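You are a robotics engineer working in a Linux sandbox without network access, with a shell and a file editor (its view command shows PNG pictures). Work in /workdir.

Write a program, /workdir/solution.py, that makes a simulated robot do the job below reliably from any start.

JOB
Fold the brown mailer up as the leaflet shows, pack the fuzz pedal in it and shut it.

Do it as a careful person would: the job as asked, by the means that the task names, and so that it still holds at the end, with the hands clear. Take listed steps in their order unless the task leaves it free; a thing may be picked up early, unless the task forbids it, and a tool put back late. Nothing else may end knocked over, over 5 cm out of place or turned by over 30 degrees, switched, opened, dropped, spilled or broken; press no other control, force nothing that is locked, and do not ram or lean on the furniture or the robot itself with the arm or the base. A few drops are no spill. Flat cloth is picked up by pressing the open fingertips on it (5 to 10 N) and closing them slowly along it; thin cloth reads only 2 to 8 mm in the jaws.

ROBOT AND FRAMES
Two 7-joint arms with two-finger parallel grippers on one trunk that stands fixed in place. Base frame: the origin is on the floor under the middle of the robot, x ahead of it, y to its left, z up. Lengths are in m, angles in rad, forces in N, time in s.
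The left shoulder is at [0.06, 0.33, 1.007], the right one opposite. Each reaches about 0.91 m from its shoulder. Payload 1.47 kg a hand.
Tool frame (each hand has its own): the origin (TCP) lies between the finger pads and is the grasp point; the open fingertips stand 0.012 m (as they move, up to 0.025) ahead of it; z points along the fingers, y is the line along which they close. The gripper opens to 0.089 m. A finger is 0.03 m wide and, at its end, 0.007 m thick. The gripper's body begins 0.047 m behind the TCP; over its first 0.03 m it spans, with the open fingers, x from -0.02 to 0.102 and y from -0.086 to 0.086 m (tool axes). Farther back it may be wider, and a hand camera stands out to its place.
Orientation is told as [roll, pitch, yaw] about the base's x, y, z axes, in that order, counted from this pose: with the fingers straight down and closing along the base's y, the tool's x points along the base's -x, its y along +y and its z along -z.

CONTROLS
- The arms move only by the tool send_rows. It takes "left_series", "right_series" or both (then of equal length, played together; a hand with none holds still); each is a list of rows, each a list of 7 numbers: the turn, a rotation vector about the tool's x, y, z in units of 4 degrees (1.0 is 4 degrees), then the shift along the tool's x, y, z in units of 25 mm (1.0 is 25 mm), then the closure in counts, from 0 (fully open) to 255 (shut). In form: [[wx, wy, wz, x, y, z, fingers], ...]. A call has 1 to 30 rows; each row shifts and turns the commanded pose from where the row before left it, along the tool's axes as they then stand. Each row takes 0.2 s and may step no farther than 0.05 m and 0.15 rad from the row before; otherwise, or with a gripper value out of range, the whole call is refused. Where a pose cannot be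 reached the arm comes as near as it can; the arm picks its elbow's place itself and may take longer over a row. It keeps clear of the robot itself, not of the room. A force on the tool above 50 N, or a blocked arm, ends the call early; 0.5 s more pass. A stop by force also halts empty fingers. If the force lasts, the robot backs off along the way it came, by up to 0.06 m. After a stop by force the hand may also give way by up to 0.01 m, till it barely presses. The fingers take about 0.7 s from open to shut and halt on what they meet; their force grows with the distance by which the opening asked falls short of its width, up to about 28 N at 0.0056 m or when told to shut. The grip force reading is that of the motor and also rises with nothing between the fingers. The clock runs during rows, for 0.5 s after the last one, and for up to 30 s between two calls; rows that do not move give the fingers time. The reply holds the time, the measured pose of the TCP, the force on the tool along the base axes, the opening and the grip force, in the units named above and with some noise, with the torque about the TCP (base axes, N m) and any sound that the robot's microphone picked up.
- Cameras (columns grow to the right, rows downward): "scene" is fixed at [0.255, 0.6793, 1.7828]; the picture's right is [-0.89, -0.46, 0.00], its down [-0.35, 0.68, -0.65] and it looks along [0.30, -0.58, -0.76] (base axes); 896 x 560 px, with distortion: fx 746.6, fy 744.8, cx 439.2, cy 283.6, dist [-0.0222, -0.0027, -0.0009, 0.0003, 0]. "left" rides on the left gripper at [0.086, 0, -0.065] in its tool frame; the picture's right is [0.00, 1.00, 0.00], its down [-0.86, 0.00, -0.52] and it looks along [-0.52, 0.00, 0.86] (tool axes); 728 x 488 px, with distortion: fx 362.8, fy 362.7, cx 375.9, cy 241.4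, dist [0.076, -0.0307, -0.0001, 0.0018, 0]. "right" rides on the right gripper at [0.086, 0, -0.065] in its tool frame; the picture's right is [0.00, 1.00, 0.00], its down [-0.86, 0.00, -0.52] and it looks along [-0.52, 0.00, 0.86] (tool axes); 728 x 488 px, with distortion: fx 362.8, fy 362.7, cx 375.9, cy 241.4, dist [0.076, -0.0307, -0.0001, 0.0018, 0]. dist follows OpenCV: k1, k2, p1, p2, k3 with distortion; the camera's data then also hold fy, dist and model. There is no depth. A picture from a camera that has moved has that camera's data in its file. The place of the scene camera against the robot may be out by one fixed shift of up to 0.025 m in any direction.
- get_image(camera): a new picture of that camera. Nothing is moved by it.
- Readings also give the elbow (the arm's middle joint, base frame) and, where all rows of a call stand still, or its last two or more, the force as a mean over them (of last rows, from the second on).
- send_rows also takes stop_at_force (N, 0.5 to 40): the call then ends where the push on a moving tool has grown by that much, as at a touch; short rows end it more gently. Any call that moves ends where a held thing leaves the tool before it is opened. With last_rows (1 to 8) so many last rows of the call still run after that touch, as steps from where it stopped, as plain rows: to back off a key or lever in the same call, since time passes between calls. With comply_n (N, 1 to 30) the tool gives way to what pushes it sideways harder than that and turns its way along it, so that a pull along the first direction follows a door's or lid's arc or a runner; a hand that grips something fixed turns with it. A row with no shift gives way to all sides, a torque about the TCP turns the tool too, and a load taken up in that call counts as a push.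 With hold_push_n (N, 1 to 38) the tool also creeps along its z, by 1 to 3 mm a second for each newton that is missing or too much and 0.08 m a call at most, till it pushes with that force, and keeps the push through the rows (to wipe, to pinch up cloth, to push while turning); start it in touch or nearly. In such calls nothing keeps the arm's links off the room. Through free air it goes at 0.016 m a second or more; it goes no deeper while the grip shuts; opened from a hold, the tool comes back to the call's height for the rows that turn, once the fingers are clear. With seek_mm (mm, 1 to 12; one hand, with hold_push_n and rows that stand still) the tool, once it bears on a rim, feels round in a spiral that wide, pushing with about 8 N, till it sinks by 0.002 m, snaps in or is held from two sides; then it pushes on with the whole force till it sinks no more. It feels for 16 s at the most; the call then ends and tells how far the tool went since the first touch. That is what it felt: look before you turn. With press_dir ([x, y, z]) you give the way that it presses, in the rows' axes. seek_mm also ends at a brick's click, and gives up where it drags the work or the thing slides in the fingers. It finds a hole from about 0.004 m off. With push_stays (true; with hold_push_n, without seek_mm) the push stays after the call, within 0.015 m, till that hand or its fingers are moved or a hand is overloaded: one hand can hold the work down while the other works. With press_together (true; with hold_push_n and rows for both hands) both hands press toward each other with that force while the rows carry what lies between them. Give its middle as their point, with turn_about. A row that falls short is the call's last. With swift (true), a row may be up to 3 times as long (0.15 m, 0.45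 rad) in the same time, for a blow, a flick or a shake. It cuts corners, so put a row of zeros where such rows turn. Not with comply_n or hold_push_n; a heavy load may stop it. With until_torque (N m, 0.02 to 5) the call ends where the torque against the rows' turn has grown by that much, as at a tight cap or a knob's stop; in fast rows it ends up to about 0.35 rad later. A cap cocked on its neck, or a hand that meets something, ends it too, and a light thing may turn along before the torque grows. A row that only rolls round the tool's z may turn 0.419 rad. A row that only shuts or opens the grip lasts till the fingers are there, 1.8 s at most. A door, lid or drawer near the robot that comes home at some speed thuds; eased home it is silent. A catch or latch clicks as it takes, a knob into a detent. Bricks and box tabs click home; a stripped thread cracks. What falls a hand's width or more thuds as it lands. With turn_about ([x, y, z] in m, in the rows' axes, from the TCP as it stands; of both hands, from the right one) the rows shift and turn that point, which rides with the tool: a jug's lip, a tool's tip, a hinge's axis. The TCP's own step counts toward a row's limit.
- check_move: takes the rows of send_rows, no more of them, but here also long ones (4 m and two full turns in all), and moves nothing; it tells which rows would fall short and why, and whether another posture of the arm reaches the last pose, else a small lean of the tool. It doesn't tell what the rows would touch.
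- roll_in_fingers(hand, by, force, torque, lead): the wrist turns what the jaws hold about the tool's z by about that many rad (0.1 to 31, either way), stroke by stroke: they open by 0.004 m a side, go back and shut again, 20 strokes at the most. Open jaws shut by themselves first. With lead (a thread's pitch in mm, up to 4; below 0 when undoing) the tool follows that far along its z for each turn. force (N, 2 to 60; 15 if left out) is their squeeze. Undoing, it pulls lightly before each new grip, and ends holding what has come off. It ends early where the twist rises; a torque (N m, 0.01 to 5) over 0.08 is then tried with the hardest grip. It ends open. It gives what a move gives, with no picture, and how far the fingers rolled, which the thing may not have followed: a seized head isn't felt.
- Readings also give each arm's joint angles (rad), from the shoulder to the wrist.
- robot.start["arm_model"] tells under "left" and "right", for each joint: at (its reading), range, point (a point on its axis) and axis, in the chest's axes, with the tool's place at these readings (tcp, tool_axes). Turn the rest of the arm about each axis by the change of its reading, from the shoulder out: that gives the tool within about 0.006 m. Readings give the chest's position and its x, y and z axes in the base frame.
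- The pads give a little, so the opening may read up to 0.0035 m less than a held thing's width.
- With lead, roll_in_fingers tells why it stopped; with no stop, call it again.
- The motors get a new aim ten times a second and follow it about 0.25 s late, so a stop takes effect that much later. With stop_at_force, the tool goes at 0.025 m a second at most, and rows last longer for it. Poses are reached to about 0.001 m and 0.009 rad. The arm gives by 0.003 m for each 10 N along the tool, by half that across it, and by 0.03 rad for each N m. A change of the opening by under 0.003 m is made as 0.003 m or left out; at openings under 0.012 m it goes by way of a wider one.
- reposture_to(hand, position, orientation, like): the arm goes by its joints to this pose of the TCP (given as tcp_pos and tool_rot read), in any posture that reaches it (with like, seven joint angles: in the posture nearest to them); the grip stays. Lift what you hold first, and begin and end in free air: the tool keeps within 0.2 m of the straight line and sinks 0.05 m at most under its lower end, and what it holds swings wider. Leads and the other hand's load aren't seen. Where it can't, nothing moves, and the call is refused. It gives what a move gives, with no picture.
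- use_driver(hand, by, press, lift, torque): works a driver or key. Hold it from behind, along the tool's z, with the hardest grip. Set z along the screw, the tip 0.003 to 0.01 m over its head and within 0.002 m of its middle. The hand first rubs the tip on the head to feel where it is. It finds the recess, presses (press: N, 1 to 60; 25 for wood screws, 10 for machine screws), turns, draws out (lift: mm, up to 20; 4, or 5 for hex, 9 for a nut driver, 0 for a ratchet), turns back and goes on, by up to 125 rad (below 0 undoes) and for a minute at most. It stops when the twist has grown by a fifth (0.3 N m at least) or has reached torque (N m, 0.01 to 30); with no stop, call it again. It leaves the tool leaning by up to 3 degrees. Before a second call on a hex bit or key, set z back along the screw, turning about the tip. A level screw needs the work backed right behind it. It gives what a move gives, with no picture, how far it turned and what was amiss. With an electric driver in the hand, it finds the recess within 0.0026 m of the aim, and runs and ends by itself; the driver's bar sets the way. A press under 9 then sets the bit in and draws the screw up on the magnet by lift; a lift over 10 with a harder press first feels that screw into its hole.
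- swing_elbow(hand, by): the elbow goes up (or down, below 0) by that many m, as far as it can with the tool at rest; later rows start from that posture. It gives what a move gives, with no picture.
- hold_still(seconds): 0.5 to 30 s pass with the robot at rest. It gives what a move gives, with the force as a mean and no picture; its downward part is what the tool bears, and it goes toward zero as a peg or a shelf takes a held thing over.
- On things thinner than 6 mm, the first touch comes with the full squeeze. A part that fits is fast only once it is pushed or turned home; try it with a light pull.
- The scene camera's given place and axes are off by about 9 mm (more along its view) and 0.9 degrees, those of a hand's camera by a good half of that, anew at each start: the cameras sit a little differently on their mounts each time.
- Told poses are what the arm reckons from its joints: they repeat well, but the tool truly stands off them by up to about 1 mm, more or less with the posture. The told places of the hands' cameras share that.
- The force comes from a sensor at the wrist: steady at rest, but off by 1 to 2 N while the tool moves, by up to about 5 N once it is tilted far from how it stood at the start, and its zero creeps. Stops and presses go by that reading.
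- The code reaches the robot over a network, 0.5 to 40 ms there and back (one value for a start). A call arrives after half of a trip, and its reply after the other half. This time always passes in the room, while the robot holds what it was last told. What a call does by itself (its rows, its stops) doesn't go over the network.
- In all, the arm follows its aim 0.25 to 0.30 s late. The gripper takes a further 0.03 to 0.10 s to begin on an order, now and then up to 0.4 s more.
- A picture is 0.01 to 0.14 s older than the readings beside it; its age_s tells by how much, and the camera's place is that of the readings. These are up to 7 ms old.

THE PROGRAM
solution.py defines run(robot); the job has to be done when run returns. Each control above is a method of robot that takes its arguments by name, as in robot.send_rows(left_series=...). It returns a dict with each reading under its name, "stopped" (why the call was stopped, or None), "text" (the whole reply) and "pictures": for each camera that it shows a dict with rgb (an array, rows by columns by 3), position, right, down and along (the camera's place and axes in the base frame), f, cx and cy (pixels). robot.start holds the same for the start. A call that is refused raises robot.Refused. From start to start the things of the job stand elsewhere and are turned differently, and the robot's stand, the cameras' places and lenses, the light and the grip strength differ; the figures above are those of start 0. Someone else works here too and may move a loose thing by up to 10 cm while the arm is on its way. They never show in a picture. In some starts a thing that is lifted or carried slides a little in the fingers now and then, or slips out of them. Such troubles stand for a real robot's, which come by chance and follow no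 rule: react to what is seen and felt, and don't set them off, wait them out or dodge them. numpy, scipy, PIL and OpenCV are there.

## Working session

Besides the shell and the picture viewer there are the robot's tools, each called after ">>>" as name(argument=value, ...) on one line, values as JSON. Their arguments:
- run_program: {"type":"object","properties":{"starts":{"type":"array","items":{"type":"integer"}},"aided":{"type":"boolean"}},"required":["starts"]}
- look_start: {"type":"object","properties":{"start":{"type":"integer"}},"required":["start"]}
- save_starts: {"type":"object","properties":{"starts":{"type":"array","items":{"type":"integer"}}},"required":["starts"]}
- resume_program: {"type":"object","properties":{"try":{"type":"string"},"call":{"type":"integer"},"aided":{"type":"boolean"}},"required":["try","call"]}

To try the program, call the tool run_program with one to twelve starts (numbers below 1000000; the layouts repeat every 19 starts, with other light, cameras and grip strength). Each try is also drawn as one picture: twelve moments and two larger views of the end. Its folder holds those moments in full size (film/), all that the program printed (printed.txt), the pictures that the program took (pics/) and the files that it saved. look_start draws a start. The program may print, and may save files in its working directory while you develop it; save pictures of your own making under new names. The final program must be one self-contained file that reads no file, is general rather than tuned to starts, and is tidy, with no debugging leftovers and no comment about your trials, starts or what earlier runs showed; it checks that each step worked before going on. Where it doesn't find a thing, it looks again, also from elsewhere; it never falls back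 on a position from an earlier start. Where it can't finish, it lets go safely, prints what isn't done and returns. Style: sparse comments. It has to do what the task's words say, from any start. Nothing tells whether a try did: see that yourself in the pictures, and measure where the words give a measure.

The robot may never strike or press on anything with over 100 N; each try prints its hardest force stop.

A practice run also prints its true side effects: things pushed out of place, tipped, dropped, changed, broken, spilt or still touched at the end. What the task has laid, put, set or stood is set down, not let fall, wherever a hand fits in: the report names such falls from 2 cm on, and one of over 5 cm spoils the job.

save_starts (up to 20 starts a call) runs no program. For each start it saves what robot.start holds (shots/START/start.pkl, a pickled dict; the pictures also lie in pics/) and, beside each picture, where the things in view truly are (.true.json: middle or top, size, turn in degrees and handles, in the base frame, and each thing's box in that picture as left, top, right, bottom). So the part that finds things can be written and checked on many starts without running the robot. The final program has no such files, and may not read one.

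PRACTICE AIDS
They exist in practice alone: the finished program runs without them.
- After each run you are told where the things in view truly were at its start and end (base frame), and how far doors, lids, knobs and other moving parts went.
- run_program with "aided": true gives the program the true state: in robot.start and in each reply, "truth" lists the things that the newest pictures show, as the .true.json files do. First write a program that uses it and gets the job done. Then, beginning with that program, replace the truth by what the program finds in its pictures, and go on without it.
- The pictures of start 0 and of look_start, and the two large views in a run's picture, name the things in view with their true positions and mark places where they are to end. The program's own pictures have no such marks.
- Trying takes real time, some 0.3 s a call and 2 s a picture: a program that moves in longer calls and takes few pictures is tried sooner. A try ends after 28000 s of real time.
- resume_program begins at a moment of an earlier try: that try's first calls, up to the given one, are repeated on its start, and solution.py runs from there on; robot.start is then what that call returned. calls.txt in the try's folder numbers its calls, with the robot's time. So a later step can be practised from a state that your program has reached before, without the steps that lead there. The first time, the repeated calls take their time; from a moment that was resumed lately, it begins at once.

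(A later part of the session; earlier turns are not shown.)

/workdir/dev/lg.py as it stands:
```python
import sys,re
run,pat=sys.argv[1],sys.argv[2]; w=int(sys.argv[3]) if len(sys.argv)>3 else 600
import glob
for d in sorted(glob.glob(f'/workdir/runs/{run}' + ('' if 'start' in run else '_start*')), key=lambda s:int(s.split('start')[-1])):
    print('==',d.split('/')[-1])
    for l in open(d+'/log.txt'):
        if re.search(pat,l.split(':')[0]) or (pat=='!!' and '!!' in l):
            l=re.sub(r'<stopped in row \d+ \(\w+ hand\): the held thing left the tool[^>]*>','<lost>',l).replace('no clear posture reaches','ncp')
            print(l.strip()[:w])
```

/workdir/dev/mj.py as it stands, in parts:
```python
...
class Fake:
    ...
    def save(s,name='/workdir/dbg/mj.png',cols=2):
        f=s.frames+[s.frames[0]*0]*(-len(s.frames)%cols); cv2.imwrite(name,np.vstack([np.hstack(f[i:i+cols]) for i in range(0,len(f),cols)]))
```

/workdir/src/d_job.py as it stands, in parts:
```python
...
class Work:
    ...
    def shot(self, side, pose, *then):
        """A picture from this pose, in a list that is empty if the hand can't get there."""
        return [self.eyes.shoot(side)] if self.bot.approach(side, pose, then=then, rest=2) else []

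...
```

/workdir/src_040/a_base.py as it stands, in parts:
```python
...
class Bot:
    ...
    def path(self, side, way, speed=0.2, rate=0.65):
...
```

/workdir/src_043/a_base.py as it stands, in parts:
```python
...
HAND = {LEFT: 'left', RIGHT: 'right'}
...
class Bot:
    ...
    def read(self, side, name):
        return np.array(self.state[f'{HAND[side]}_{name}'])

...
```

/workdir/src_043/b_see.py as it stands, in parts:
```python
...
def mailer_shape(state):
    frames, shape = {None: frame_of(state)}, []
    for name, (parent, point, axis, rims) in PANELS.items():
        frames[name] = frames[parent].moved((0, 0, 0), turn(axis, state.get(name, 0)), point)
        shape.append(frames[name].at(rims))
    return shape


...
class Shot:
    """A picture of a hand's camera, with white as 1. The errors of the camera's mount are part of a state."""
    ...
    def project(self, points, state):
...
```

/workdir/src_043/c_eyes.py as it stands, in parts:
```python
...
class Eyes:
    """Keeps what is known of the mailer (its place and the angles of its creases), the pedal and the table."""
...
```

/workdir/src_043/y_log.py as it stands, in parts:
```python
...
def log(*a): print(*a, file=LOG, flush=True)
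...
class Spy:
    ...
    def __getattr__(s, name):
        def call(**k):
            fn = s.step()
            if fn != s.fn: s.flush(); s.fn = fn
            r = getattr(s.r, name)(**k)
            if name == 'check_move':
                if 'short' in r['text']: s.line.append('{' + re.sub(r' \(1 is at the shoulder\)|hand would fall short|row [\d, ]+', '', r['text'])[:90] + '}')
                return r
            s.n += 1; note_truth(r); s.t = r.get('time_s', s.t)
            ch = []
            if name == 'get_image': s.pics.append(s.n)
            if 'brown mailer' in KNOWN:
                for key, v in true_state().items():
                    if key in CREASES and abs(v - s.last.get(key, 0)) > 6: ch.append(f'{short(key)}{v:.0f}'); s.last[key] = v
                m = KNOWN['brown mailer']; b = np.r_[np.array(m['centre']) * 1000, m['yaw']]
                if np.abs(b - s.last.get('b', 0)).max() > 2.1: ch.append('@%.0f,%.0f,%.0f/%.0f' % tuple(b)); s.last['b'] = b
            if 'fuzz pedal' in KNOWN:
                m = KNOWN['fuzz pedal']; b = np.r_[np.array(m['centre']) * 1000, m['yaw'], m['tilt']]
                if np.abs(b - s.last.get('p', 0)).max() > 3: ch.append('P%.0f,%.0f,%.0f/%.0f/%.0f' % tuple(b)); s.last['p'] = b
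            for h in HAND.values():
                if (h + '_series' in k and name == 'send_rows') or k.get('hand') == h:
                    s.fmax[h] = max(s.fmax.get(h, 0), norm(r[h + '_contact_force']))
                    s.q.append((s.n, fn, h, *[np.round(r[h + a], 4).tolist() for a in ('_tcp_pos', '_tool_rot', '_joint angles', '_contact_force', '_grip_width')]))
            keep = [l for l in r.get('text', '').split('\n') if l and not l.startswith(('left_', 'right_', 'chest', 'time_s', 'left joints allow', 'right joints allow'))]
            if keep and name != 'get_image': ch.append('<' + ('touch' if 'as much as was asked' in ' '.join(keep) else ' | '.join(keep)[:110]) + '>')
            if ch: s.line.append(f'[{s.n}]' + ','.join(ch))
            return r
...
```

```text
truly, parts that move: brown mailer right inner wall turns from 90 (shut) to 0 (open) degrees: 0 at the start, 0 to 108.9 on the way, 98.2 at the end; brown mailer right wall top turns from 90 (shut) to 0 (open) degrees: -0 at the start, -0 to 99.7 on the way, 80.9 at the end; brown mailer right outer wall turns from 90 (shut) to 0 (open) degrees: -0 at the start, -0.1 to 90.5 on the way, 89.5 at the end; brown mailer left front ear turns from 90 (shut) to 0 (open) degrees: -0 at the start, -11.1 to 150.7 on the way, 89.3 at the end; brown mailer right front ear turns from 90 (shut) to 0 (open) degrees: -0 at the start, -11.1 to 144.6 on the way, 89.3 at the end; brown mailer left outer wall turns from 90 (shut) to 0 (open) degrees: -0 at the start, -0 to 90.5 on the way, 89.5 at the end; brown mailer left wall top turns from 90 (shut) to 0 (open) degrees: -0 at the start, -0 to 99.4 on the way, 83 at the end; brown mailer front wall turns from 90 (shut) to 0 (open) degrees: -0 at the start, -0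 to 140.3 on the way, 90 at the end
[370] Could not yet pack the pedal: the pedal won't go into the box
[402] Could not yet pack the pedal: the pedal won't go into the box
[431] Could not yet pack the pedal: the pedal won't go into the box
[438] TROUBLE could not pack the pedal

start 18: the program ran to its end; ended at 700 s after 439 calls; force stops 1, the hardest at 53 N; side effects: none; picture: runs/043_start18/film.png
truly, at the start (base frame, m): brown mailer middle [0.528, 0.082, 0.731], turned -70.0 degrees; fuzz pedal middle [0.656, -0.048, 0.745], turned 100.0 degrees; brown mailer inside top [0.532, 0.083, 0.733], turned -70.0 degrees; brown mailer left inner wall middle [0.471, 0.236, 0.731], turned to -0.0 degrees (shut 90.0, open 0.0); brown mailer left wall top middle [0.481, 0.208, 0.731], turned to -0.0 degrees (shut 90.0, open 0.0); brown mailer left outer wall middle [0.492, 0.179, 0.731], turned to -0.0 degrees (shut 90.0, open 0.0); brown mailer right inner wall middle [0.585, -0.072, 0.731], turned to -0.0 degrees (shut 90.0, open 0.0); brown mailer left front ear middle [0.431, 0.143, 0.731], turned to -0.0 degrees (shut 90.0, open 0.0); brown mailer left back ear middle [0.562, 0.192, 0.731], turned to 0.0 degrees (shut 90.0, open 0.0); brown mailer right wall top middle [0.574, -0.044, 0.731], turned to -0.0 degrees (shut 90.0, open 0.0); brown mailer right outer wall middle [0.564, -0.015, 0.731], turned to -0.0 degrees (shut 90.0, open 0.0); brown mailer left lid wing middle [0.631, 0.21, 0.731], turned to 0.0 degrees (shut 90.0, open 0.0); black piano key middle [0.447, 0.436, 0.744], turned -88.0 degrees; brown mailer right front ear middle [0.494, -0.028, 0.731], turned to -0.0 degrees (shut 90.0, open 0.0); brown mailer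 front wall middle [0.461, 0.057, 0.731], turned to 0.0 degrees (shut 90.0, open 0.0); brown mailer back wall middle [0.595, 0.107, 0.731], turned to -0.0 degrees (shut 90.0, open 0.0)
truly, at the end (base frame, m): brown mailer middle [0.453, 0.092, 0.731], turned -88.0 degrees; fuzz pedal middle [0.727, -0.054, 0.745], turned 30.0 degrees; brown mailer inside top [0.457, 0.092, 0.733], turned -88.0 degrees; brown mailer left inner wall middle [0.449, 0.214, 0.776], turned to 45.4 degrees (shut 90.0, open 0.0); brown mailer left lid wing middle [0.537, 0.179, 0.819], turned to 0.2 degrees (shut 90.0, open 0.0); black piano key middle [0.447, 0.436, 0.744], turned -88.0 degrees; brown mailer left wall top middle [0.449, 0.222, 0.748], turned to 52.9 degrees (shut 90.0, open 0.0); g piano key middle [0.459, 0.488, 0.738], turned -93.0 degrees; brown mailer tuck flap middle [0.567, 0.095, 0.879], turned to 1.0 degrees (shut 90.0, open 0.0); brown mailer left front ear middle [0.416, 0.165, 0.762], turned to 84.2 degrees (shut 90.0, open 0.0); brown mailer left back ear middle [0.49, 0.169, 0.763], turned to 77.6 degrees (shut 90.0, open 0.0); brown mailer left outer wall middle [0.45, 0.195, 0.738], turned to 13.7 degrees (shut 90.0, open 0.0); e piano key middle [0.459, 0.54, 0.738], turned -87.0 degrees; key rail middle [0.615, 0.42, 0.739], turned -2.0 degrees; brown mailer lid middle [0.54, 0.094, 0.819], turned to 2.6 degrees (shut 90.0, open 0.0); b piano key middle [0.459, 0.592, 0.738], turned -93.0 degrees
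truly, parts that move: brown mailer left inner wall turns from 90 (shut) to 0 (open) degrees: -0 at the start, -0 to 88.2 on the way, 45.4 at the end; brown mailer left wall top turns from 90 (shut) to 0 (open) degrees: -0 at the start, -0 to 98.7 on the way, 52.9 at the end; brown mailer left outer wall turns from 90 (shut) to 0 (open) degrees: -0 at the start, -0 to 90.5 on the way, 13.7 at the end; brown mailer right inner wall turns from 90 (shut) to 0 (open) degrees: -0 at the start, -0 to 1.3 on the way, 1.1 at the end; brown mailer left front ear turns from 90 (shut) to 0 (open) degrees: -0 at the start, -4.6 to 154.1 on the way, 84.2 at the end; brown mailer left back ear turns from 90 (shut) to 0 (open) degrees: 0 at the start, -2.7 to 142.9 on the way, 77.6 at the end; brown mailer right wall top turns from 90 (shut) to 0 (open) degrees: -0 at the start, -0 to 1.6 on the way, 1.2 at the end; brown mailer right outer wall turns from 90 (shut) to 0 (open) degrees: -0 at the start, -0.1 to 3.7 on the way, 0.6 at the end
[269] Could not yet roll over the left wall: the left wall is not rolled over
[312] Could not yet roll over the left wall: the left hand was stopped: stopped in row 5 (left hand): the force on the tool passed its limit at 53 N (the readings are from after the stop); the commanded pos
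[358] Could not yet roll over the left wall: the left wall is not rolled over
[368] TROUBLE could not roll over the left wall
```

```bash
cd /workdir
python dev/lg.py 043_start18 '.' 420 | sed -n 1,60p
```

```text
== 043_start18
1-8 t8 survey: [1]@528,82,731/-70,P656,-48,745/100/0 (q0.84* -1,-1/0.7) (p1,0/-1) | F l1 r0
9-27 t44 clear_way: (p0,-1/0) [18]P656,-48,760/100/0 [19]P726,-54,761/30/0 [21]P727,-54,746/30/0,<touch> (p-1,-1/0) (q0.81 1,-2/1.0) (p-) | F l0 r2
28-45 t76 slide: [31]<touch> [33]@441,54,731/-87 (q0.74* 3,1/0.7) (p-) [39]<touch> [41]@422,50,731/-89 (q0.72 6,3/0.2) (p-) | F r1 l9
46-67 t116 lay_out: (cal6 True 0,-1/0.4 z0.7304 edge0.345) (p3,0/0) | F r1 l0
68-93 t165 crease_back: (q0.69 -0,-0/0.3) [79]B80,L7,@466,49,782/-88 [80]B36,@432,48,758/-88 [82]L1 [86]@422,48,733/-88 | F l12 r7
94-98 t170 see: (q0.60 -0,-1/-0.1 B=34(34)) | F r1
99-107 t192 fold_front: [103]F128,@429,47,731/-84 [104]F137 [105]F70 | F r6
108-112 t197 see: (q0.68 -0,-1/-0.0 F=70(70)) | F r0
113-132 t239 fold_back: (q0.61 -4,-4/0.3) [129]B137,L17,@426,48,732/-83 [130]B68,L4 | F l10 r17
133-137 t245 see: (q0.50* 1,-1/0.1 B=71(68) L=0(4)) | F l1
138-172 t313 fold_ears: (q0.48 1,-1/0.1 L=0(4)) [151]@444,90,732/-90 (q0.50 -1,0/-0.2) [161]rF125,@445,94,732/-90 [162]rF151 [163]rF79 [167]@444,91,732/-90 [168]rB119 [169]rB138,@445,94,731/-90 [170]rB72 | F l5 r4
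173-177 t319 see: (q0.55* -1,0/0.0 rF=33(79) rB=71(72)) | F r1
178-191 t356 fold_ears: [178]@444,91,732/-90 [180]rF133 [181]rF154 [182]rF84 [187]rB125 [188]B61,rB141 [189]rB77 | F r3
192-196 t362 see: (q0.54* -1,-0/-0.1 rF=76(84) rB=76(77)) | F r1
197-231 t441 fold_ears: (q0.60 -1,-1/-0.2) (q0.41 -2,-1/0.9) [220]lF127 [221]lF148 [222]lF78 [227]B72,lB122 [228]B64,lB140 [229]lB73 | F l2 r1
232-236 t447 see: (q0.49* -2,-4/0.5 lF=34(78) lB=74(73)) | F l1
237-250 t484 fold_ears: [239]lF137 [240]lF154 [241]lF84 [246]lB125 [247]lB143 [248]lB78 | F l1
251-255 t489 see: (q0.47* -2,-4/0.4 lF=76(84) lB=79(78)) | F l1
256-269 t518 roll: [258]F63,@442,90,752/-90 [260]F71,lO13,lT8,lI7,@443,92,732/-91 [261]lO55 [262]F90 [263]lB90,lO90 [264]lT43 [266]lT99,lI26 [267]lT79,lI88 [268]lI79 [269]lB78,lO62,lT57,lI46 !!Could not yet roll over the left wall: the left wall is not rolled over | F l4 r4
270-279 t535 let_go: [270]lO50 [275]F75,@449,92,732/-89 | F l1 r2
280-284 t545 see: (q0.59* -2,-2/0.6 F=73(71) B=59(61) L=4(3) lO=49(50) lT=86(53) lI=93(44)) | F l1
285-312 t596 roll: (q0.66 -1,-1/0.2) (q0.45 0,-1/0.7) [303]F63,@449,90,752/-88 [305]F71,@450,91,732/-88 [307]F90 [311]B71,lB52,lO22,lT81,@451,87,731/-89 [312]lF77,lO12,lT74,@452,82,732/-89,<stops so far: 1, the hardest at 53 N | stopped in row 5 (left hand): the force on the tool passed its limit at> !!Could not yet roll over the left wall: the left hand was stopped: stopped in row 5 (left hand): the force on the too
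313-322 t615 let_go: [313]lB61,lT64,<stops so far: 1, the hardest at 53 N> [314]lO21,lT53,<stops so far: 1, the hardest at 53 N> [315]<stops so far: 1, the hardest at 53 N> [316]<stops so far: 1, the hardest at 53 N> [317]<stops so far: 1, the hardest at 53 N> [318]F74,@460,83,732/-88,<stops so far: 1, the hardest at 53 N> [319]<stops so far: 1, the hardest at 53 N> [320]<stops so far: 1, the hardest at 53 N> [321]<s
323-327 t625 see: [323]<stops so far: 1, the hardest at 53 N> [325]<stops so far: 1, the hardest at 53 N> (q0.54* -0,-2/0.8 F=71(71) B=65(66) L=3(3) lO=26(26) lT=87(53) lI=93(44)) [327]<stops so far: 1, the hardest at 53 N> | F l1
328-358 t681 roll: [328]<stops so far: 1, the hardest at 53 N> [329]<stops so far: 1, the hardest at 53 N> [331]<stops so far: 1, the hardest at 53 N> (q0.65 0,-1/0.5) [333]<stops so far: 1, the hardest at 53 N> [334]<stops so far: 1, the hardest at 53 N> [335]<stops so far: 1, the hardest at 53 N> [336]<stops so far: 1, the hardest at 53 N> [337]@446,93,732/-90,<stops so far: 1, the hardest at 53 N> [338]<stops so f
359-368 t700 let_go: [359]<stops so far: 1, the hardest at 53 N> [360]<stops so far: 1, the hardest at 53 N> [361]<stops so far: 1, the hardest at 53 N> [362]<stops so far: 1, the hardest at 53 N> [363]<stops so far: 1, the hardest at 53 N> [364]F75,@453,93,732/-89,<stops so far: 1, the hardest at 53 N> [365]<stops so far: 1, the hardest at 53 N> [366]<stops so far: 1, the hardest at 53 N> [367]<stops so far: 1, the 
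```

```bash
cd /workdir; ls shots | tr '\n' ' '; python - <<'E'
import json,glob
for k in range(19):
    fs=sorted(glob.glob(f'shots/{k}/**/*scene.true.json',recursive=True))
    if not fs: print(k,'none'); continue
    t=json.load(open(fs[0])); t=t['things'] if isinstance(t,dict) else t
    d={x['name']:x for x in t}
    g=lambda n:[round(v*1000,1) for v in d[n]['size']] if n in d and 'size' in d[n] else None
    print(k,g('brown mailer'),d['brown mailer']['centre'][2],g('brown mailer inside'),g('fuzz pedal'),g('brown mailer lid'),g('brown mailer front wall'))
E
python - <<'E'
import json
q=json.load(open('/workdir/runs/043_start18/q.json'))
for r in q:
    if 266<=r[0]<=269: print(r[0],r[1],r[2],r[3],r[-2],r[-1])
for k in (1,2,4,16):
    q=json.load(open(f'/workdir/runs/043_start{k}/q.json'))
    print(k,[r[-1] for r in q if r[1]=='roll' and 0.005<r[-1]<0.012],[r[-1] for r in q if 0.0005<r[-1]<0.005][:3])
q=json.load(open(f'/workdir/runs/043_start18/q.json'));print([r[-1] for r in q if 0.0005<r[-1]<0.005][:3])
E
```

```text
0 1 10 11 12 13 14 15 16 17 18 2 3 4 5 6 7 8 9 0 [151.0, 88.0, 3.0] 0.732 [107.0, 61.0] [92.0, 44.0, 31.0] None None
1 [151.0, 88.0, 3.0] 0.732 [107.0, 61.0] [92.0, 44.0, 31.0] None None
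2 [151.0, 88.0, 3.0] 0.732 [107.0, 61.0] [92.0, 44.0, 31.0] None None
3 [151.0, 88.0, 3.0] 0.731 [107.0, 61.0] [92.0, 44.0, 31.0] None None
4 [151.0, 88.0, 3.0] 0.732 [107.0, 61.0] [92.0, 44.0, 31.0] None None
5 [151.0, 88.0, 3.0] 0.732 [107.0, 61.0] [92.0, 44.0, 31.0] None None
6 [151.0, 88.0, 3.0] 0.732 [107.0, 61.0] [92.0, 44.0, 31.0] None None
7 [151.0, 88.0, 3.0] 0.732 [107.0, 61.0] [92.0, 44.0, 31.0] None None
8 [151.0, 88.0, 3.0] 0.732 [107.0, 61.0] [92.0, 44.0, 31.0] None None
9 [151.0, 88.0, 3.0] 0.732 [107.0, 61.0] [92.0, 44.0, 31.0] None None
10 [151.0, 88.0, 3.0] 0.732 [107.0, 61.0] [92.0, 44.0, 31.0] None None
11 [151.0, 88.0, 3.0] 0.732 [107.0, 61.0] [92.0, 44.0, 31.0] None None
12 [151.0, 88.0, 3.0] 0.732 [107.0, 61.0] [92.0, 44.0, 31.0] None None
13 [151.0, 88.0, 3.0] 0.732 [107.0, 61.0] [92.0, 44.0, 31.0] None None
14 [151.0, 88.0, 3.0] 0.732 [107.0, 61.0] [92.0, 44.0, 31.0] None None
15 [151.0, 88.0, 3.0] 0.732 [107.0, 61.0] [92.0, 44.0, 31.0] None None
16 [151.0, 88.0, 3.0] 0.732 [107.0, 61.0] [92.0, 44.0, 31.0] None None
17 [151.0, 88.0, 3.0] 0.732 [107.0, 61.0] [92.0, 44.0, 31.0] None None
18 [151.0, 88.0, 3.0] 0.731 [107.0, 61.0] [92.0, 44.0, 31.0] None None
266 roll left [0.4315, 0.1534, 0.788] [0.3, -1.1, 2.0] 0.0496
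267 roll left [0.4313, 0.1598, 0.7764] [0.0, 0.8, 3.7] 0.0176
268 roll left [0.431, 0.1595, 0.7755] [-0.4, -1.7, 0.1] 0.0256
269 roll left [0.4311, 0.1601, 0.8268] [0.3, -0.6, 0.6] 0.0253
1 [0.0092, 0.0096] [0.0028, 0.0028, 0.0028]
2 [0.0092, 0.0092] [0.0028, 0.0028, 0.0028]
4 [0.0092, 0.0092] [0.0032, 0.0029, 0.0029]
16 [0.0091, 0.0096] [0.0032, 0.0029, 0.0029]
[0.0029, 0.0029, 0.0029]
```

```bash
cd /workdir; sed -i "s/'left joints allow', 'right joints allow'))/'left joints allow', 'right joints allow', 'stops so far'))/" src/y_log.py; python - <<'E'
import re,glob
for k in (1,2,4,7,8,9,10,12,13,14,16):
    L=open(f'/workdir/runs/043_start{k}/log.txt').read()
    L=re.sub(r',?<stops so far[^>|]*>','',L); L=re.sub(r'\[\d+\] ?(?=\[|\(|\|)','',L)
    L=L.split('\n')
    for i,l in enumerate(L):
        if ' roll:' in l:
            qs=re.findall(r'\(q[^)]*\)',L[i-1]+l)
            print(k,qs[-1][:26],re.sub(r'\[\d+\]','',l[l.find('T9')-2:])[:150])
E
```

```text
1 (q0.48 -1,1/-0.2) ]lT99,lI32 lT71,lI109 lT78,lI101 <heard: click> (q0.31* -1,2/-0.8) (q0.51 0,1/-0.4) (q0.59 0,1/-0.9) @447,89,748/-90 rO13,rT8,rI7,@448,88,732/-90 rF86
2 (q0.39 -1,0/0.0) ]rT99,rI32 rT71,rI109 rT77,rI102 <heard: click> (q0.39 -1,0/0.0) | F l11 r10
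4 (q0.44 3,1/-0.0) ]lT99,lI32 lT72,lI108 lI102 lT79 <heard: click> (q0.27* -3,-1/-0.5) (q0.35 -2,-2/-0.1) (q0.66 3,1/0.1) @497,22,747/-89 rO12,rT8,rI7,@497,20,732/-89 rF
7 (q0.39 -2,-2/0.4) ]lT99,lI33 lT71,lI109 lI102 lT78 <heard: click> (q0.43 1,1/0.1) (q0.59 1,1/0.6) (q0.57 -0,-3/-0.1) @489,22,747/-89 rO12,rT8,rI7,@490,21,732/-89 rO53 r
8 (q0.50 -1,-1/0.7) ]rT99,rI31 rT71,rI109 rI102 rT78 <heard: click> (q0.50 -1,-1/0.7) | F l11 r8
9 (q0.49 -0,1/-0.2) ]lT99,lI34 lT72,lI109 lT78,lI101 <heard: click> (q0.50 -0,-1/-0.3) (q0.67 0,-0/-0.1) (q0.64 -1,1/-0.2) @496,94,748/-90 rO12,rT7,rI7,@496,93,732/-90 rF
10 (q0.39 1,0/0.2) ]lT99,lI31 lT70,lI110 lT77,lI102 <heard: click> (q0.48 0,-1/-0.4) (q0.62 0,-1/0.0) (q0.63 1,0/-0.2) @499,10,748/-90 rO12,rT8,rI7,@500,9,732/-90 rF85,r
12 (q0.43 -2,2/-0.0) ]lT99,lI32 lT71,lI109 lT77,lI102 <heard: click | stops so far: 1, the hardest at 50 N> (q0.44 -0,0/-0.0) (q0.57 0,0/0.1) (q0.65 -1,2/-0.1) @447,141,74
13 (q0.42 1,1/-0.4) ]rT99,rI30 rT72,rI108 rI102 rT78 <heard: click> (q0.42 1,1/-0.4) | F l10 r8
14 (q0.39 -1,-2/0.8) ]lT99,lI33 lT71,lI109 lT78,lI101 <heard: click> (q0.47 -1,0/-0.1) (q0.60 1,-0/0.3) @435,19,732/-90 (q0.63 1,-1/0.5) @436,21,747/-90 rO12,rT7,rI6,@436,
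16 (q0.41 -0,-1/0.0) ]lT99,lI32 lT72,lI108 lI102 lT78 <heard: click> (q0.42 -1,-1/-0.6) (q0.60 -1,-1/-0.3) (q0.61 1,-1/0.1) @445,143,748/-89 rO12,rT7,rI6,@445,142,732/-89 
```

```bash
cd /workdir; cat dev/lg.py | head -20; sed -i -E 's/,?<stops so far[^>|]*>//g; s/\[[0-9]+\] //g; s/ \| stops so far: [^>]*//g' runs/043_start12/log.txt runs/043_start18/log.txt;  python dev/lg.py 043_start16 '.' 330 | tail -32 | head -22;  python dev/lg.py 043_start4 'wing|see' 250 | tail -14 | head -6; python dev/lg.py 043_start12 '.' 520 | head -6; python dev/lg.py 043_start9 'pack|pick|let_go|set_down|seek' 420
```

```text
import sys,re
run,pat=sys.argv[1],sys.argv[2]; w=int(sys.argv[3]) if len(sys.argv)>3 else 600
import glob
for d in sorted(glob.glob(f'/workdir/runs/{run}' + ('' if 'start' in run else '_start*')), key=lambda s:int(s.split('start')[-1])):
    print('==',d.split('/')[-1])
    for l in open(d+'/log.txt'):
        if re.search(pat,l.split(':')[0]) or (pat=='!!' and '!!' in l):
            l=re.sub(r'<stopped in row \d+ \(\w+ hand\): the held thing left the tool[^>]*>','<lost>',l).replace('no clear posture reaches','ncp')
            print(l.strip()[:w])
66-95 t178 crease_back: (q0.63 1,-1/0.2) [79]B81,L7,@471,101,782/-90 [80]B37,@437,101,759/-90 [86]L0,@426,101,733/-90 | F l14 r8
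96-102 t189 see: (q0.56* 0,-0/0.6 B=34(34)) | F r1
103-111 t210 fold_front: [107]F133,@431,100,731/-87 [108]F140,lF-11,rF-11 [109]F74,lF-1,rF-1 | F r9
112-116 t215 see: (q0.61 0,-1/0.2 F=74(74)) | F r0
117-135 t261 fold_back: (q0.70 -0,-0/0.2) [132]B137,L15 [133]B68,L2 | F l4 r17
136-140 t267 see: (q0.50* -0,-0/0.4 B=70(68)) | F l1
141-175 t335 fold_ears: (q0.48 -0,-0/0.4) [152]@445,141,732/-90 (q0.52 -0,-1/0.5) [164]rF122 [165]rF145 [166]rF75 [171]rB122 [172]rB144 [173]B60,rB75 | F l2 r2
176-180 t342 see: (q0.58* -0,-1/0.5 rF=28(75) rB=74(75)) | F r0
181-194 t381 fold_ears: [183]rF125 [184]rF144 [185]rF80 [190]rB123 [191]rB145 [192]rB80 | F r2
195-199 t386 see: (q0.55* -0,-1/0.5 rF=75(80) rB=75(80)) | F r0
200-232 t461 fold_ears: (q0.62 -1,-1/0.4) (q0.60 -1,-1/0.5) [221]lF130 [222]lF151 [223]lF79 [228]B73,lB123 [229]B64,lB145 [230]lB76 | F l2 r1
233-237 t466 see: (q0.59* -0,-0/0.5 lF=76(79) lB=76(76)) | F l1
238-302 t584 roll: [240]F66,@444,140,752/-90 [242]F73,lO13,lT7,lI7,@445,141,732/-90 [243]lO54 [244]F90,lF86 [245]lB90,lO90 [246]lT42,lI13 [248]lT99,lI32 [249]lT72,lI108 [250]lI102 [251]lT78 [253]<heard: click> (q0.42 -1,-1/-0.6) (q0.60 -1,-1/-0.3) (q0.61 1,-1/0.1) [282]@445,143,748/-89 [284]rO12,rT7,rI6,@445,142,732/-89 [285]rO5
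303-310 t608 square_back: [307]B90 | F r3
311-317 t619 see: (q0.62 1,-0/-0.3 B=91(90)) | F r1
318-324 t640 open_lid: [321]L-87 [322]L-45 | F r2
325-329 t646 see: (q0.49* -0,-2/-0.0 L=-46(-45)) | F r1
330-336 t660 pack:  | F l1 r1
337-344 t673 pick: (p-0,-1/0) [344]P692,-7,760/30/0 | F r1
345-345 t676 pack: [345]@427,158,731/-98,P457,-25,763/21/0 | F r1
346-352 t685 move_pedal: [346]P457,-15,761/21/0 [348]P457,-14,746/21/0,<touch> (p-0,-0/1) | F r1
353-359 t695 pick: (p-0,-1/0) [359]P457,-15,761/21/0 | F r1
408-417 t804 fold_wing: [411]L-28,lW71 [412]lW79 [413]L-46,lW169 [415]lW94 | F l4
418-422 t813 see: (q0.53* -0,2/0.6 T=48(53) lW=65(94)) | F l1
423-432 t844 fold_wing: [428]lW167 [430]lW99 | F l4
433-437 t853 see: (q0.55* -0,2/0.6 T=47(53) lW=64(99)) !!Could not yet fold the left wing of the lid: the crease doesn't hold | F l1
445-450 t873 see: (q0.61 0,1/0.4 F=90(90) B=90(90) L=-40(-43) T=47(53) lW=64(99)) | F l0
451-475 t925 fold_wing: (q0.63 2,1/0.4) (q0.58 -1,2/-0.6 T=48(53)) [471]lW172 [473]lW102 | F r3 l4
== 043_start12
1-6 t6 survey: [1]@567,166,732/149,P773,-9,745/-16/0 (q0.94* 1,-3/-0.3) (p0,-4/-2) | F l1 r0
7-29 t59 slide: [10]<touch> [12]@492,238,731/149 (q0.83* -4,1/-0.6) (p-) [18]<touch> [20]@481,249,731/179 [21]<lost> (q0.88* -2,-1/-0.4) (p-) [27]<touch> [29]@459,241,731/-158,<stops so far: 1, the hardest at 50 N | stopped in row 18 (left hand): the force on the tool passed its limit a> !!Could not yet slide the blank to the table's edge: the left hand was stopped: stopped in row 18 (left hand): the force on the tool passed its limit at 50 N (the readings are from after the stop); the  | F r0 l13
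30-34 t67 let_go: | F l1 r1
35-40 t78 survey: (q0.78* -2,-1/-0.0) (p-3,-4/-0) | F l1 r0
41-68 t136 slide: [44]<touch> [46]@451,235,731/-134 [47]<stops so far: 1, the hardest at 50 N | stopped in row 3 (left hand): the held thing left the tool; the command> (q0.77* -3,0/-0.7) (p-) [53]<touch> [55]@446,223,731/-109 [56]<stops so far: 1, the hardest at 50 N | stopped in row 3 (left hand): the held thing left the tool; the command> (q0.83* -3,-1/0.1) (p-) [62]<touch> [64]@422,120,731/-83 (q0.70* -5,0/-0.2) (p-) | F r1 l12
== 043_start9
298-304 t595 pack:  | F l1 r1
305-312 t608 pick: (p-1,1/0) [312]P768,-66,761/-3/0 | F r2
313-313 t610 pack: [313]P755,-76,745/9/0,<lost> !!Could not yet pack the pedal: the right hand was stopped: stopped in row 7 (right hand): the held thing left the tool; the commanded pose is now the measured one | F r1
314-321 t622 let_go: [316]<touch> | F l0 r1
322-323 t624 pack:  | F l0 r1
324-334 t640 pick: (p-1,0/-1) (p-1,0/-1) [334]P755,-76,760/8/0 | F r2
335-335 t644 pack: [335]@490,100,731/-92,P507,-72,756/20/1 | F r2
343-349 t661 pick: (p-1,0/-1) [349]P507,-62,761/19/0 | F r2
350-354 t673 pack: [350]P495,-67,822/-90/0 [352]P496,94,821/-90/1 (q0.29* -1,0/-0.2) [354]P488,100,758/-92/1 | F r2
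355-358 t680 set_down: [356]P488,101,749/-92/1,<touch> | F r3
359-359 t682 pack:  | F r1
```

```bash
cd /workdir; python dev/lg.py 043_start16 '.' 400 | tail -10; python dev/lg.py 043 'pack|move_ped' 170 | grep -v ':  |' | grep '@\|==' ; python - <<'E'
import json
q=json.load(open('/workdir/runs/043_start12/q.json'))
for r in q:
    if 25<=r[0]<=30: print(r)
E
```

```text
360-370 t711 pack: [360]P444,-19,822/-89/0 [362]P443,141,821/-89/0 (q0.00* 18,-17/9.0 L=-46(-42)) (q0.00* 18,-17/9.0 L=-46(-42)) (q0.00* 18,-17/9.0 L=-46(-42)) (q0.00* 18,-17/9.0 L=-46(-42)) [370]P445,-19,822/-89/0 !!Could not yet pack the pedal: the pedal won't go into the box | F r2
371-378 t726 let_go: [373]P445,-19,746/-89/0,<touch> | F l1 r1
379-380 t728 pack:  | F l0 r0
381-391 t745 pick: (p1,-1/0) (p0,-1/-0) [391]P445,-20,760/-90/0 | F r2
392-402 t764 pack: [392]P445,-21,822/91/0 [394]P443,139,821/91/0 (q0.00* 18,-17/9.0 L=-46(-42)) (q0.00* 18,-17/9.0 L=-46(-42)) (q0.00* 18,-17/9.0 L=-46(-42)) (q0.00* 18,-17/9.0 L=-46(-42)) [402]P445,-21,822/91/0 !!Could not yet pack the pedal: the pedal won't go into the box | F r2
403-410 t779 let_go: [405]P445,-20,746/91/0,<touch> | F l1 r1
411-412 t781 pack:  | F l0 r1
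413-420 t794 pick: (p-0,-1/-0) [420]P444,-21,760/91/0 | F r1
421-431 t813 pack: [421]P445,-21,823/-89/0 [423]P441,139,822/-89/1 (q0.00* 18,-17/9.0 L=-46(-42)) (q0.00* 18,-17/9.0 L=-46(-42)) (q0.00* 18,-17/9.0 L=-46(-42)) (q0.00* 18,-17/9.0 L=-46(-42)) [431]P444,-20,822/-89/0 !!Could not yet pack the pedal: the pedal won't go into the box | F r1
432-438 t827 let_go: [433]P445,-20,746/-89/0,<touch> !!TROUBLE could not pack the pedal | F l0 r1
== 043_start1
== 043_start2
== 043_start4
349-349 t677 pack: [349]@491,26,731/-91,P510,-145,764/21/0 | F r2
== 043_start7
== 043_start8
== 043_start9
335-335 t644 pack: [335]@490,100,731/-92,P507,-72,756/20/1 | F r2
== 043_start10
== 043_start12
== 043_start13
== 043_start14
== 043_start16
345-345 t676 pack: [345]@427,158,731/-98,P457,-25,763/21/0 | F r1
== 043_start18
[26, 'slide', 'left', [0.4862, 0.2248, 0.7597], [0.002, -0.003, 2.499], [-0.871, 0.644, 1.091, 2.295, -0.904, 0.745, 0.234], [-0.2, 0.0, 0.1], 0.0888]
[27, 'slide', 'left', [0.4872, 0.2245, 0.7452], [0.002, -0.002, 2.501], [-0.829, 0.67, 1.037, 2.286, -0.944, 0.719, 0.26], [-0.6, -0.1, 0.3], 0.0888]
[28, 'slide', 'left', [0.4873, 0.2244, 0.7448], [-0.002, 0.001, 2.501], [-0.827, 0.668, 1.033, 2.288, -0.948, 0.714, 0.264], [-3.1, 2.4, 12.5], 0.0892]
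[29, 'slide', 'left', [0.467, 0.2226, 0.7452], [-0.005, -0.002, -2.993], [-0.735, 0.515, 0.932, 2.374, -0.794, 0.597, 0.977], [-1.4, 0.0, 2.5], 0.0892]
[30, 'let_go', 'left', [0.4664, 0.2215, 0.8142], [-0.007, 0.002, -2.993], [-1.0, 0.34, 1.253, 2.391, -0.518, 0.71, 0.792], [-0.5, -0.2, 0.1], 0.0888]
```

View /workdir/runs/043_start16/film.png

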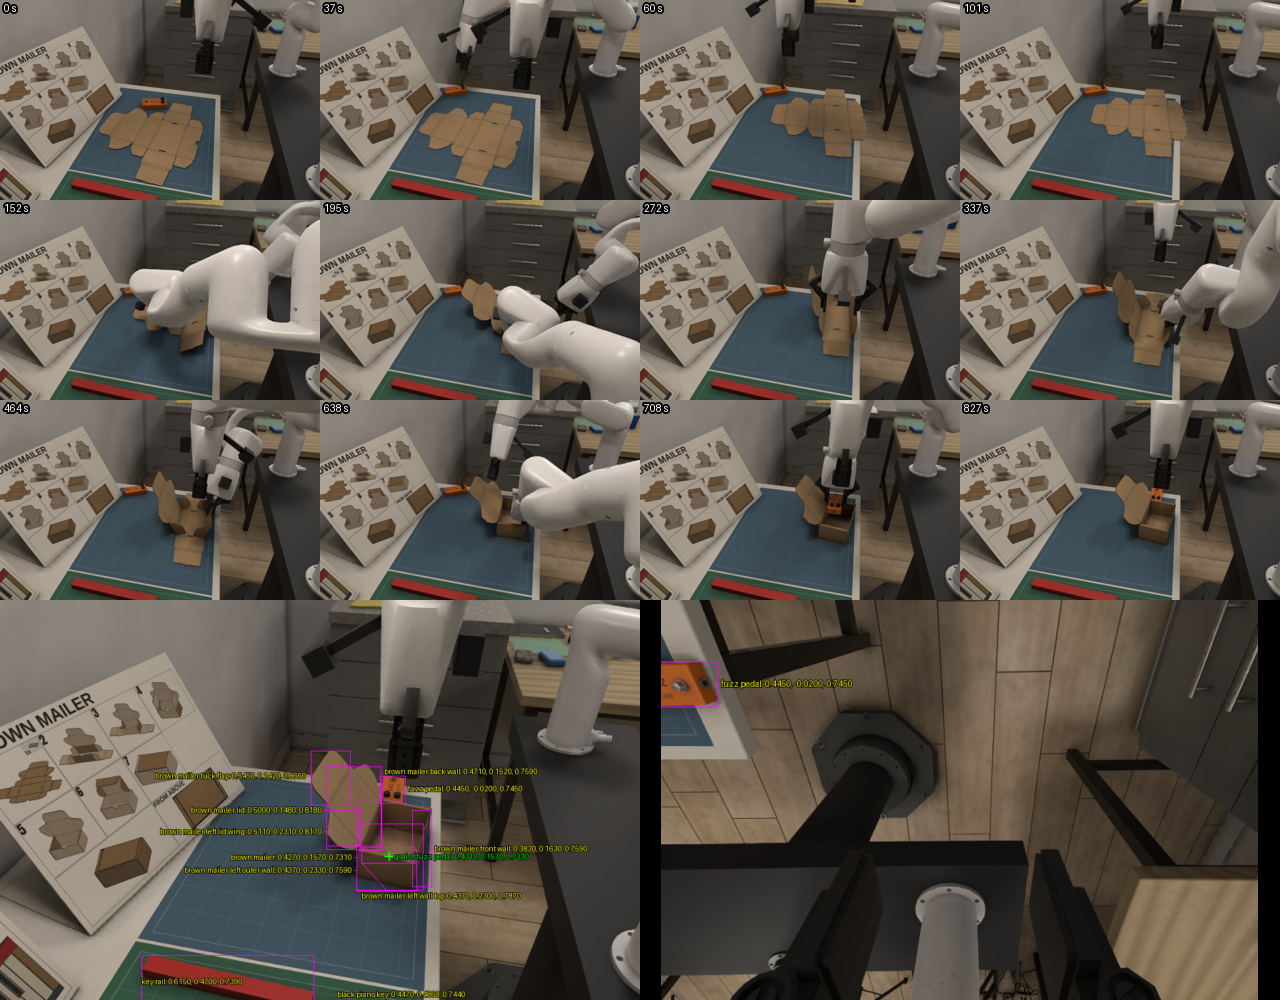

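```bash
cd /workdir; ls runs/043_start4/pics | head -5; ls dev | tr '\n' ' '; grep -l looks.pkl dev/*.py; python - <<'E'
import pickle
for k in (1,2,4,10,16):
    L=pickle.load(open(f'/workdir/runs/043_start{k}/looks.pkl','rb'))
    print(k,[[round(v,3) for v in m] for m in L[-1]['mat']],round(L[-1]['edge'],3))
E
python dev/lg.py 043 'see' 2000 | grep -o '== .*\|[A-Za-z]*=-\?[0-9]*(-\?[0-9]*)' | python -c "
import sys,re
for l in sys.stdin:
    l=l.strip()
    if l.startswith('=='): print('\n'+l[3:],end=' '); continue
    m=re.match(r'(\w+)=(-?\d+)\((-?\d+)\)',l)
    if abs(int(m[2])-int(m[3]))>6: print(l,end=' ')
"
```

```text
000_left.json
000_left.png
000_right.json
000_right.png
000_scene.json
aid.py core.py dbg.py e1.py e10.py e11.py e12.py e2.py e3.py e4.py e5.py e6.py e7.py e8.py e9.py ed.py jl.py jq.py k1.py k2.py k3.py kall.sh kin.py km.py layouts.pkl lg.py mj.py p1.py prim.py prim2.py t1.py t2.py t3.py t4.py top.py v0.py v1.py v2.py v3.py v4.py v5.py v6.py v7.py vis.py 1 [[0.364, -0.088], [0.762, 0.364]] 0.348
2 [[0.324, -0.185], [0.72, 0.267]] 0.297
4 [[0.424, -0.183], [0.82, 0.269]] 0.397
10 [[0.426, -0.234], [0.824, 0.218]] 0.396
16 [[0.367, -0.036], [0.765, 0.416]] 0.346

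043_start1 lF=27(76) 
043_start2 rF=32(78) rF=76(83) 
043_start4 lF=19(77) lF=76(84) lW=65(94) lW=64(99) lW=64(99) lW=65(102) lW=64(102) lW=64(102) lW=65(103) lW=65(103) 
043_start7 rF=24(79) rF=75(84) lF=22(78) rW=65(96) 
043_start8 
043_start9 
043_start10 
043_start12 
043_start13 
043_start14 lF=47(76) 
043_start16 rF=28(75) 
043_start18 rF=33(79) rF=76(84) lF=34(78) lF=76(84) lT=86(53) lI=93(44) lT=87(53) lI=93(44) 
```

```bash
cd /workdir; ls runs/043_start4/pics | tail -4; ls runs/043_start4/pics | wc -l; python - <<'E'
import json; print(json.load(open('/workdir/runs/043_start4/pics/'+sorted(__import__('os').listdir('/workdir/runs/043_start4/pics'))[-2])))
import pickle
L=pickle.load(open('/workdir/runs/043_start4/looks.pkl','rb')); print(L[-1]['calls'],L[-1]['sides'],L[-1]['doubt'])
E
grep -c get_image runs/043_start4/calls.txt; grep get_image runs/043_start4/calls.txt | tail -3
```

```text
720_left.json
720_left.png
723_left.json
723_left.png
178
{'position': [0.4501, 0.2072, 1.047], 'right': [1.0, -0.0041, 0.0047], 'down': [-0.0059, -0.8534, 0.5214], 'along': [0.0019, -0.5214, -0.8533], 'f': 362.8, 'cx': 375.9, 'cy': 241.4, 'fy': 362.7, 'dist': [0.076, -0.0307, -0.0001, 0.0018, 0], 'model': 'radial', 'age_s': 0.044}
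[550, 552] [-1, -1] [('wing', -1)]
86
647 1055.2 s get_image
662 1093.1 s get_image
665 1094.7 s get_image
```

```bash
cd /workdir; cat > dev/rp.py <<'E'
"""replay of looks: exec(open('dev/rp.py').read()); for L,shots,eyes in looks('043_start4')"""
import pickle, json, os, glob, sys
from PIL import Image
for n_ in ('a_base','b_see','c_eyes'): exec(open(f'/workdir/src/{n_}.py').read())
def short(k): return k[0].upper() if isinstance(k, str) else HAND[k[1]][0] + {'wall top': 'T'}.get(k[0], k[0][0].upper())
def looks(run, want=lambda L: True):
    d=f'/workdir/runs/{run}'; n=0; ns=[]
    for l in open(d+'/calls.txt'):
        p=l.split()
        if p and p[-1]!='check_move':
            n+=1
            if p[-1]=='get_image': ns.append(n)
    fs=sorted([f for f in glob.glob(d+'/pics/*.png') if not os.path.basename(f).startswith('000_')],key=lambda f:int(os.path.basename(f).split('_')[0]))
    assert len(fs)==len(ns),(len(fs),len(ns))
    pic=dict(zip(ns,fs))
    for L in pickle.load(open(d+'/looks.pkl','rb')):
        if L['kind']!='m' or not want(L): continue
        shots=[]
        for c,s in zip(L['calls'],L['sides']):
            p={k:np.array(v) if isinstance(v,list) else v for k,v in json.load(open(pic[c][:-4]+'.json')).items()}
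            p['rgb']=np.array(Image.open(pic[c]).convert('RGB')); shots.append(Shot(s,p,L['white'][s]))
        e=Eyes(None); e.state.update(L['before']); e.mat,e.edge,e.white,e.calibrated,e.locked=L['mat'],L['edge'],L['white'],L['cal'],set(L['locked'])
        yield L,shots,e
def draw(shot,state,col=(0,255,0),im=None):
    im=np.ascontiguousarray(shot.picture['rgb']).copy() if im is None else im
    for rims in mailer_shape(state):
        cv2.polylines(im,[np.int32(8*shot.project(rims[1],state))],True,col,1,shift=3)
    return im
E
cat > /tmp/a.py <<'E'
exec(open('/workdir/dev/rp.py').read())
rows=[]
for run,name in (('043_start4',('wing',-1)),('043_start16',('front ear',1))):
    L,shots,e=next(looks(run,lambda L:name in L['doubt'] and L['before'][name]>50))
    t={**L['after'],**{k:v for k,v in L['truth'].items() if k in L['doubt']}}
    print(L['n'],L['before'][name],L['after'][name],L['truth'][name])
    rows.append(np.hstack([draw(s,t,(0,255,0),draw(s,L['after'],(255,0,0))) for s in shots]))
Image.fromarray(np.vstack(rows)).save('/workdir/dbg/r1.png')
E
python /tmp/a.py
```

```text
421 95 64.81400608651185 94.1
179 76 27.641795291939758 75.4
```

View /workdir/dbg/r1.png

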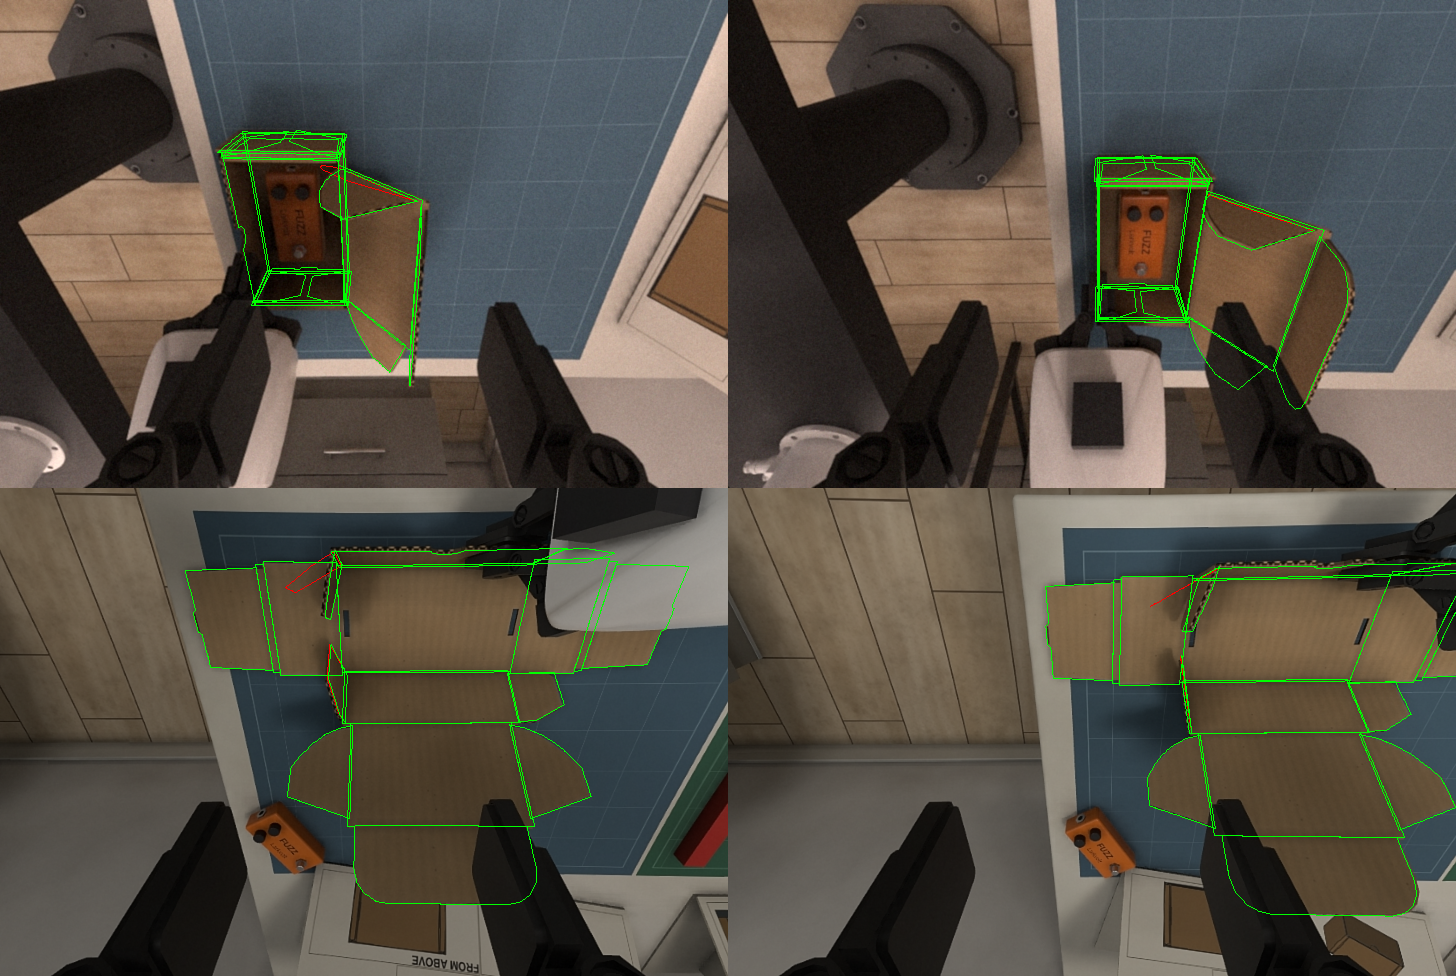

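```bash
cd /workdir; ls dbg | head -40 | tr '\n' ' '; grep -n "for z in" src_040/d_job.py; python - <<'E'
from PIL import Image
im=Image.open('/workdir/shots/16/pics/'+sorted(__import__('os').listdir('/workdir/shots/16/pics'))[0]) if False else None
import glob
f=[x for x in glob.glob('/workdir/start0/pics/*scene.png')][0]
f=sorted(glob.glob('/workdir/runs/043_start4/pics/000_scene.png'))[0]
Image.open(f).crop((0,100,480,560)).resize((960,920),Image.LANCZOS).save('/workdir/dbg/r2.png')
E
```

```text
a.png all_scene.png cal.pkl f.png g.png l004.png l006.png l008.png last.png mj.png o.png r1.png top.png 483:        for z in (51, 49, 47):
```

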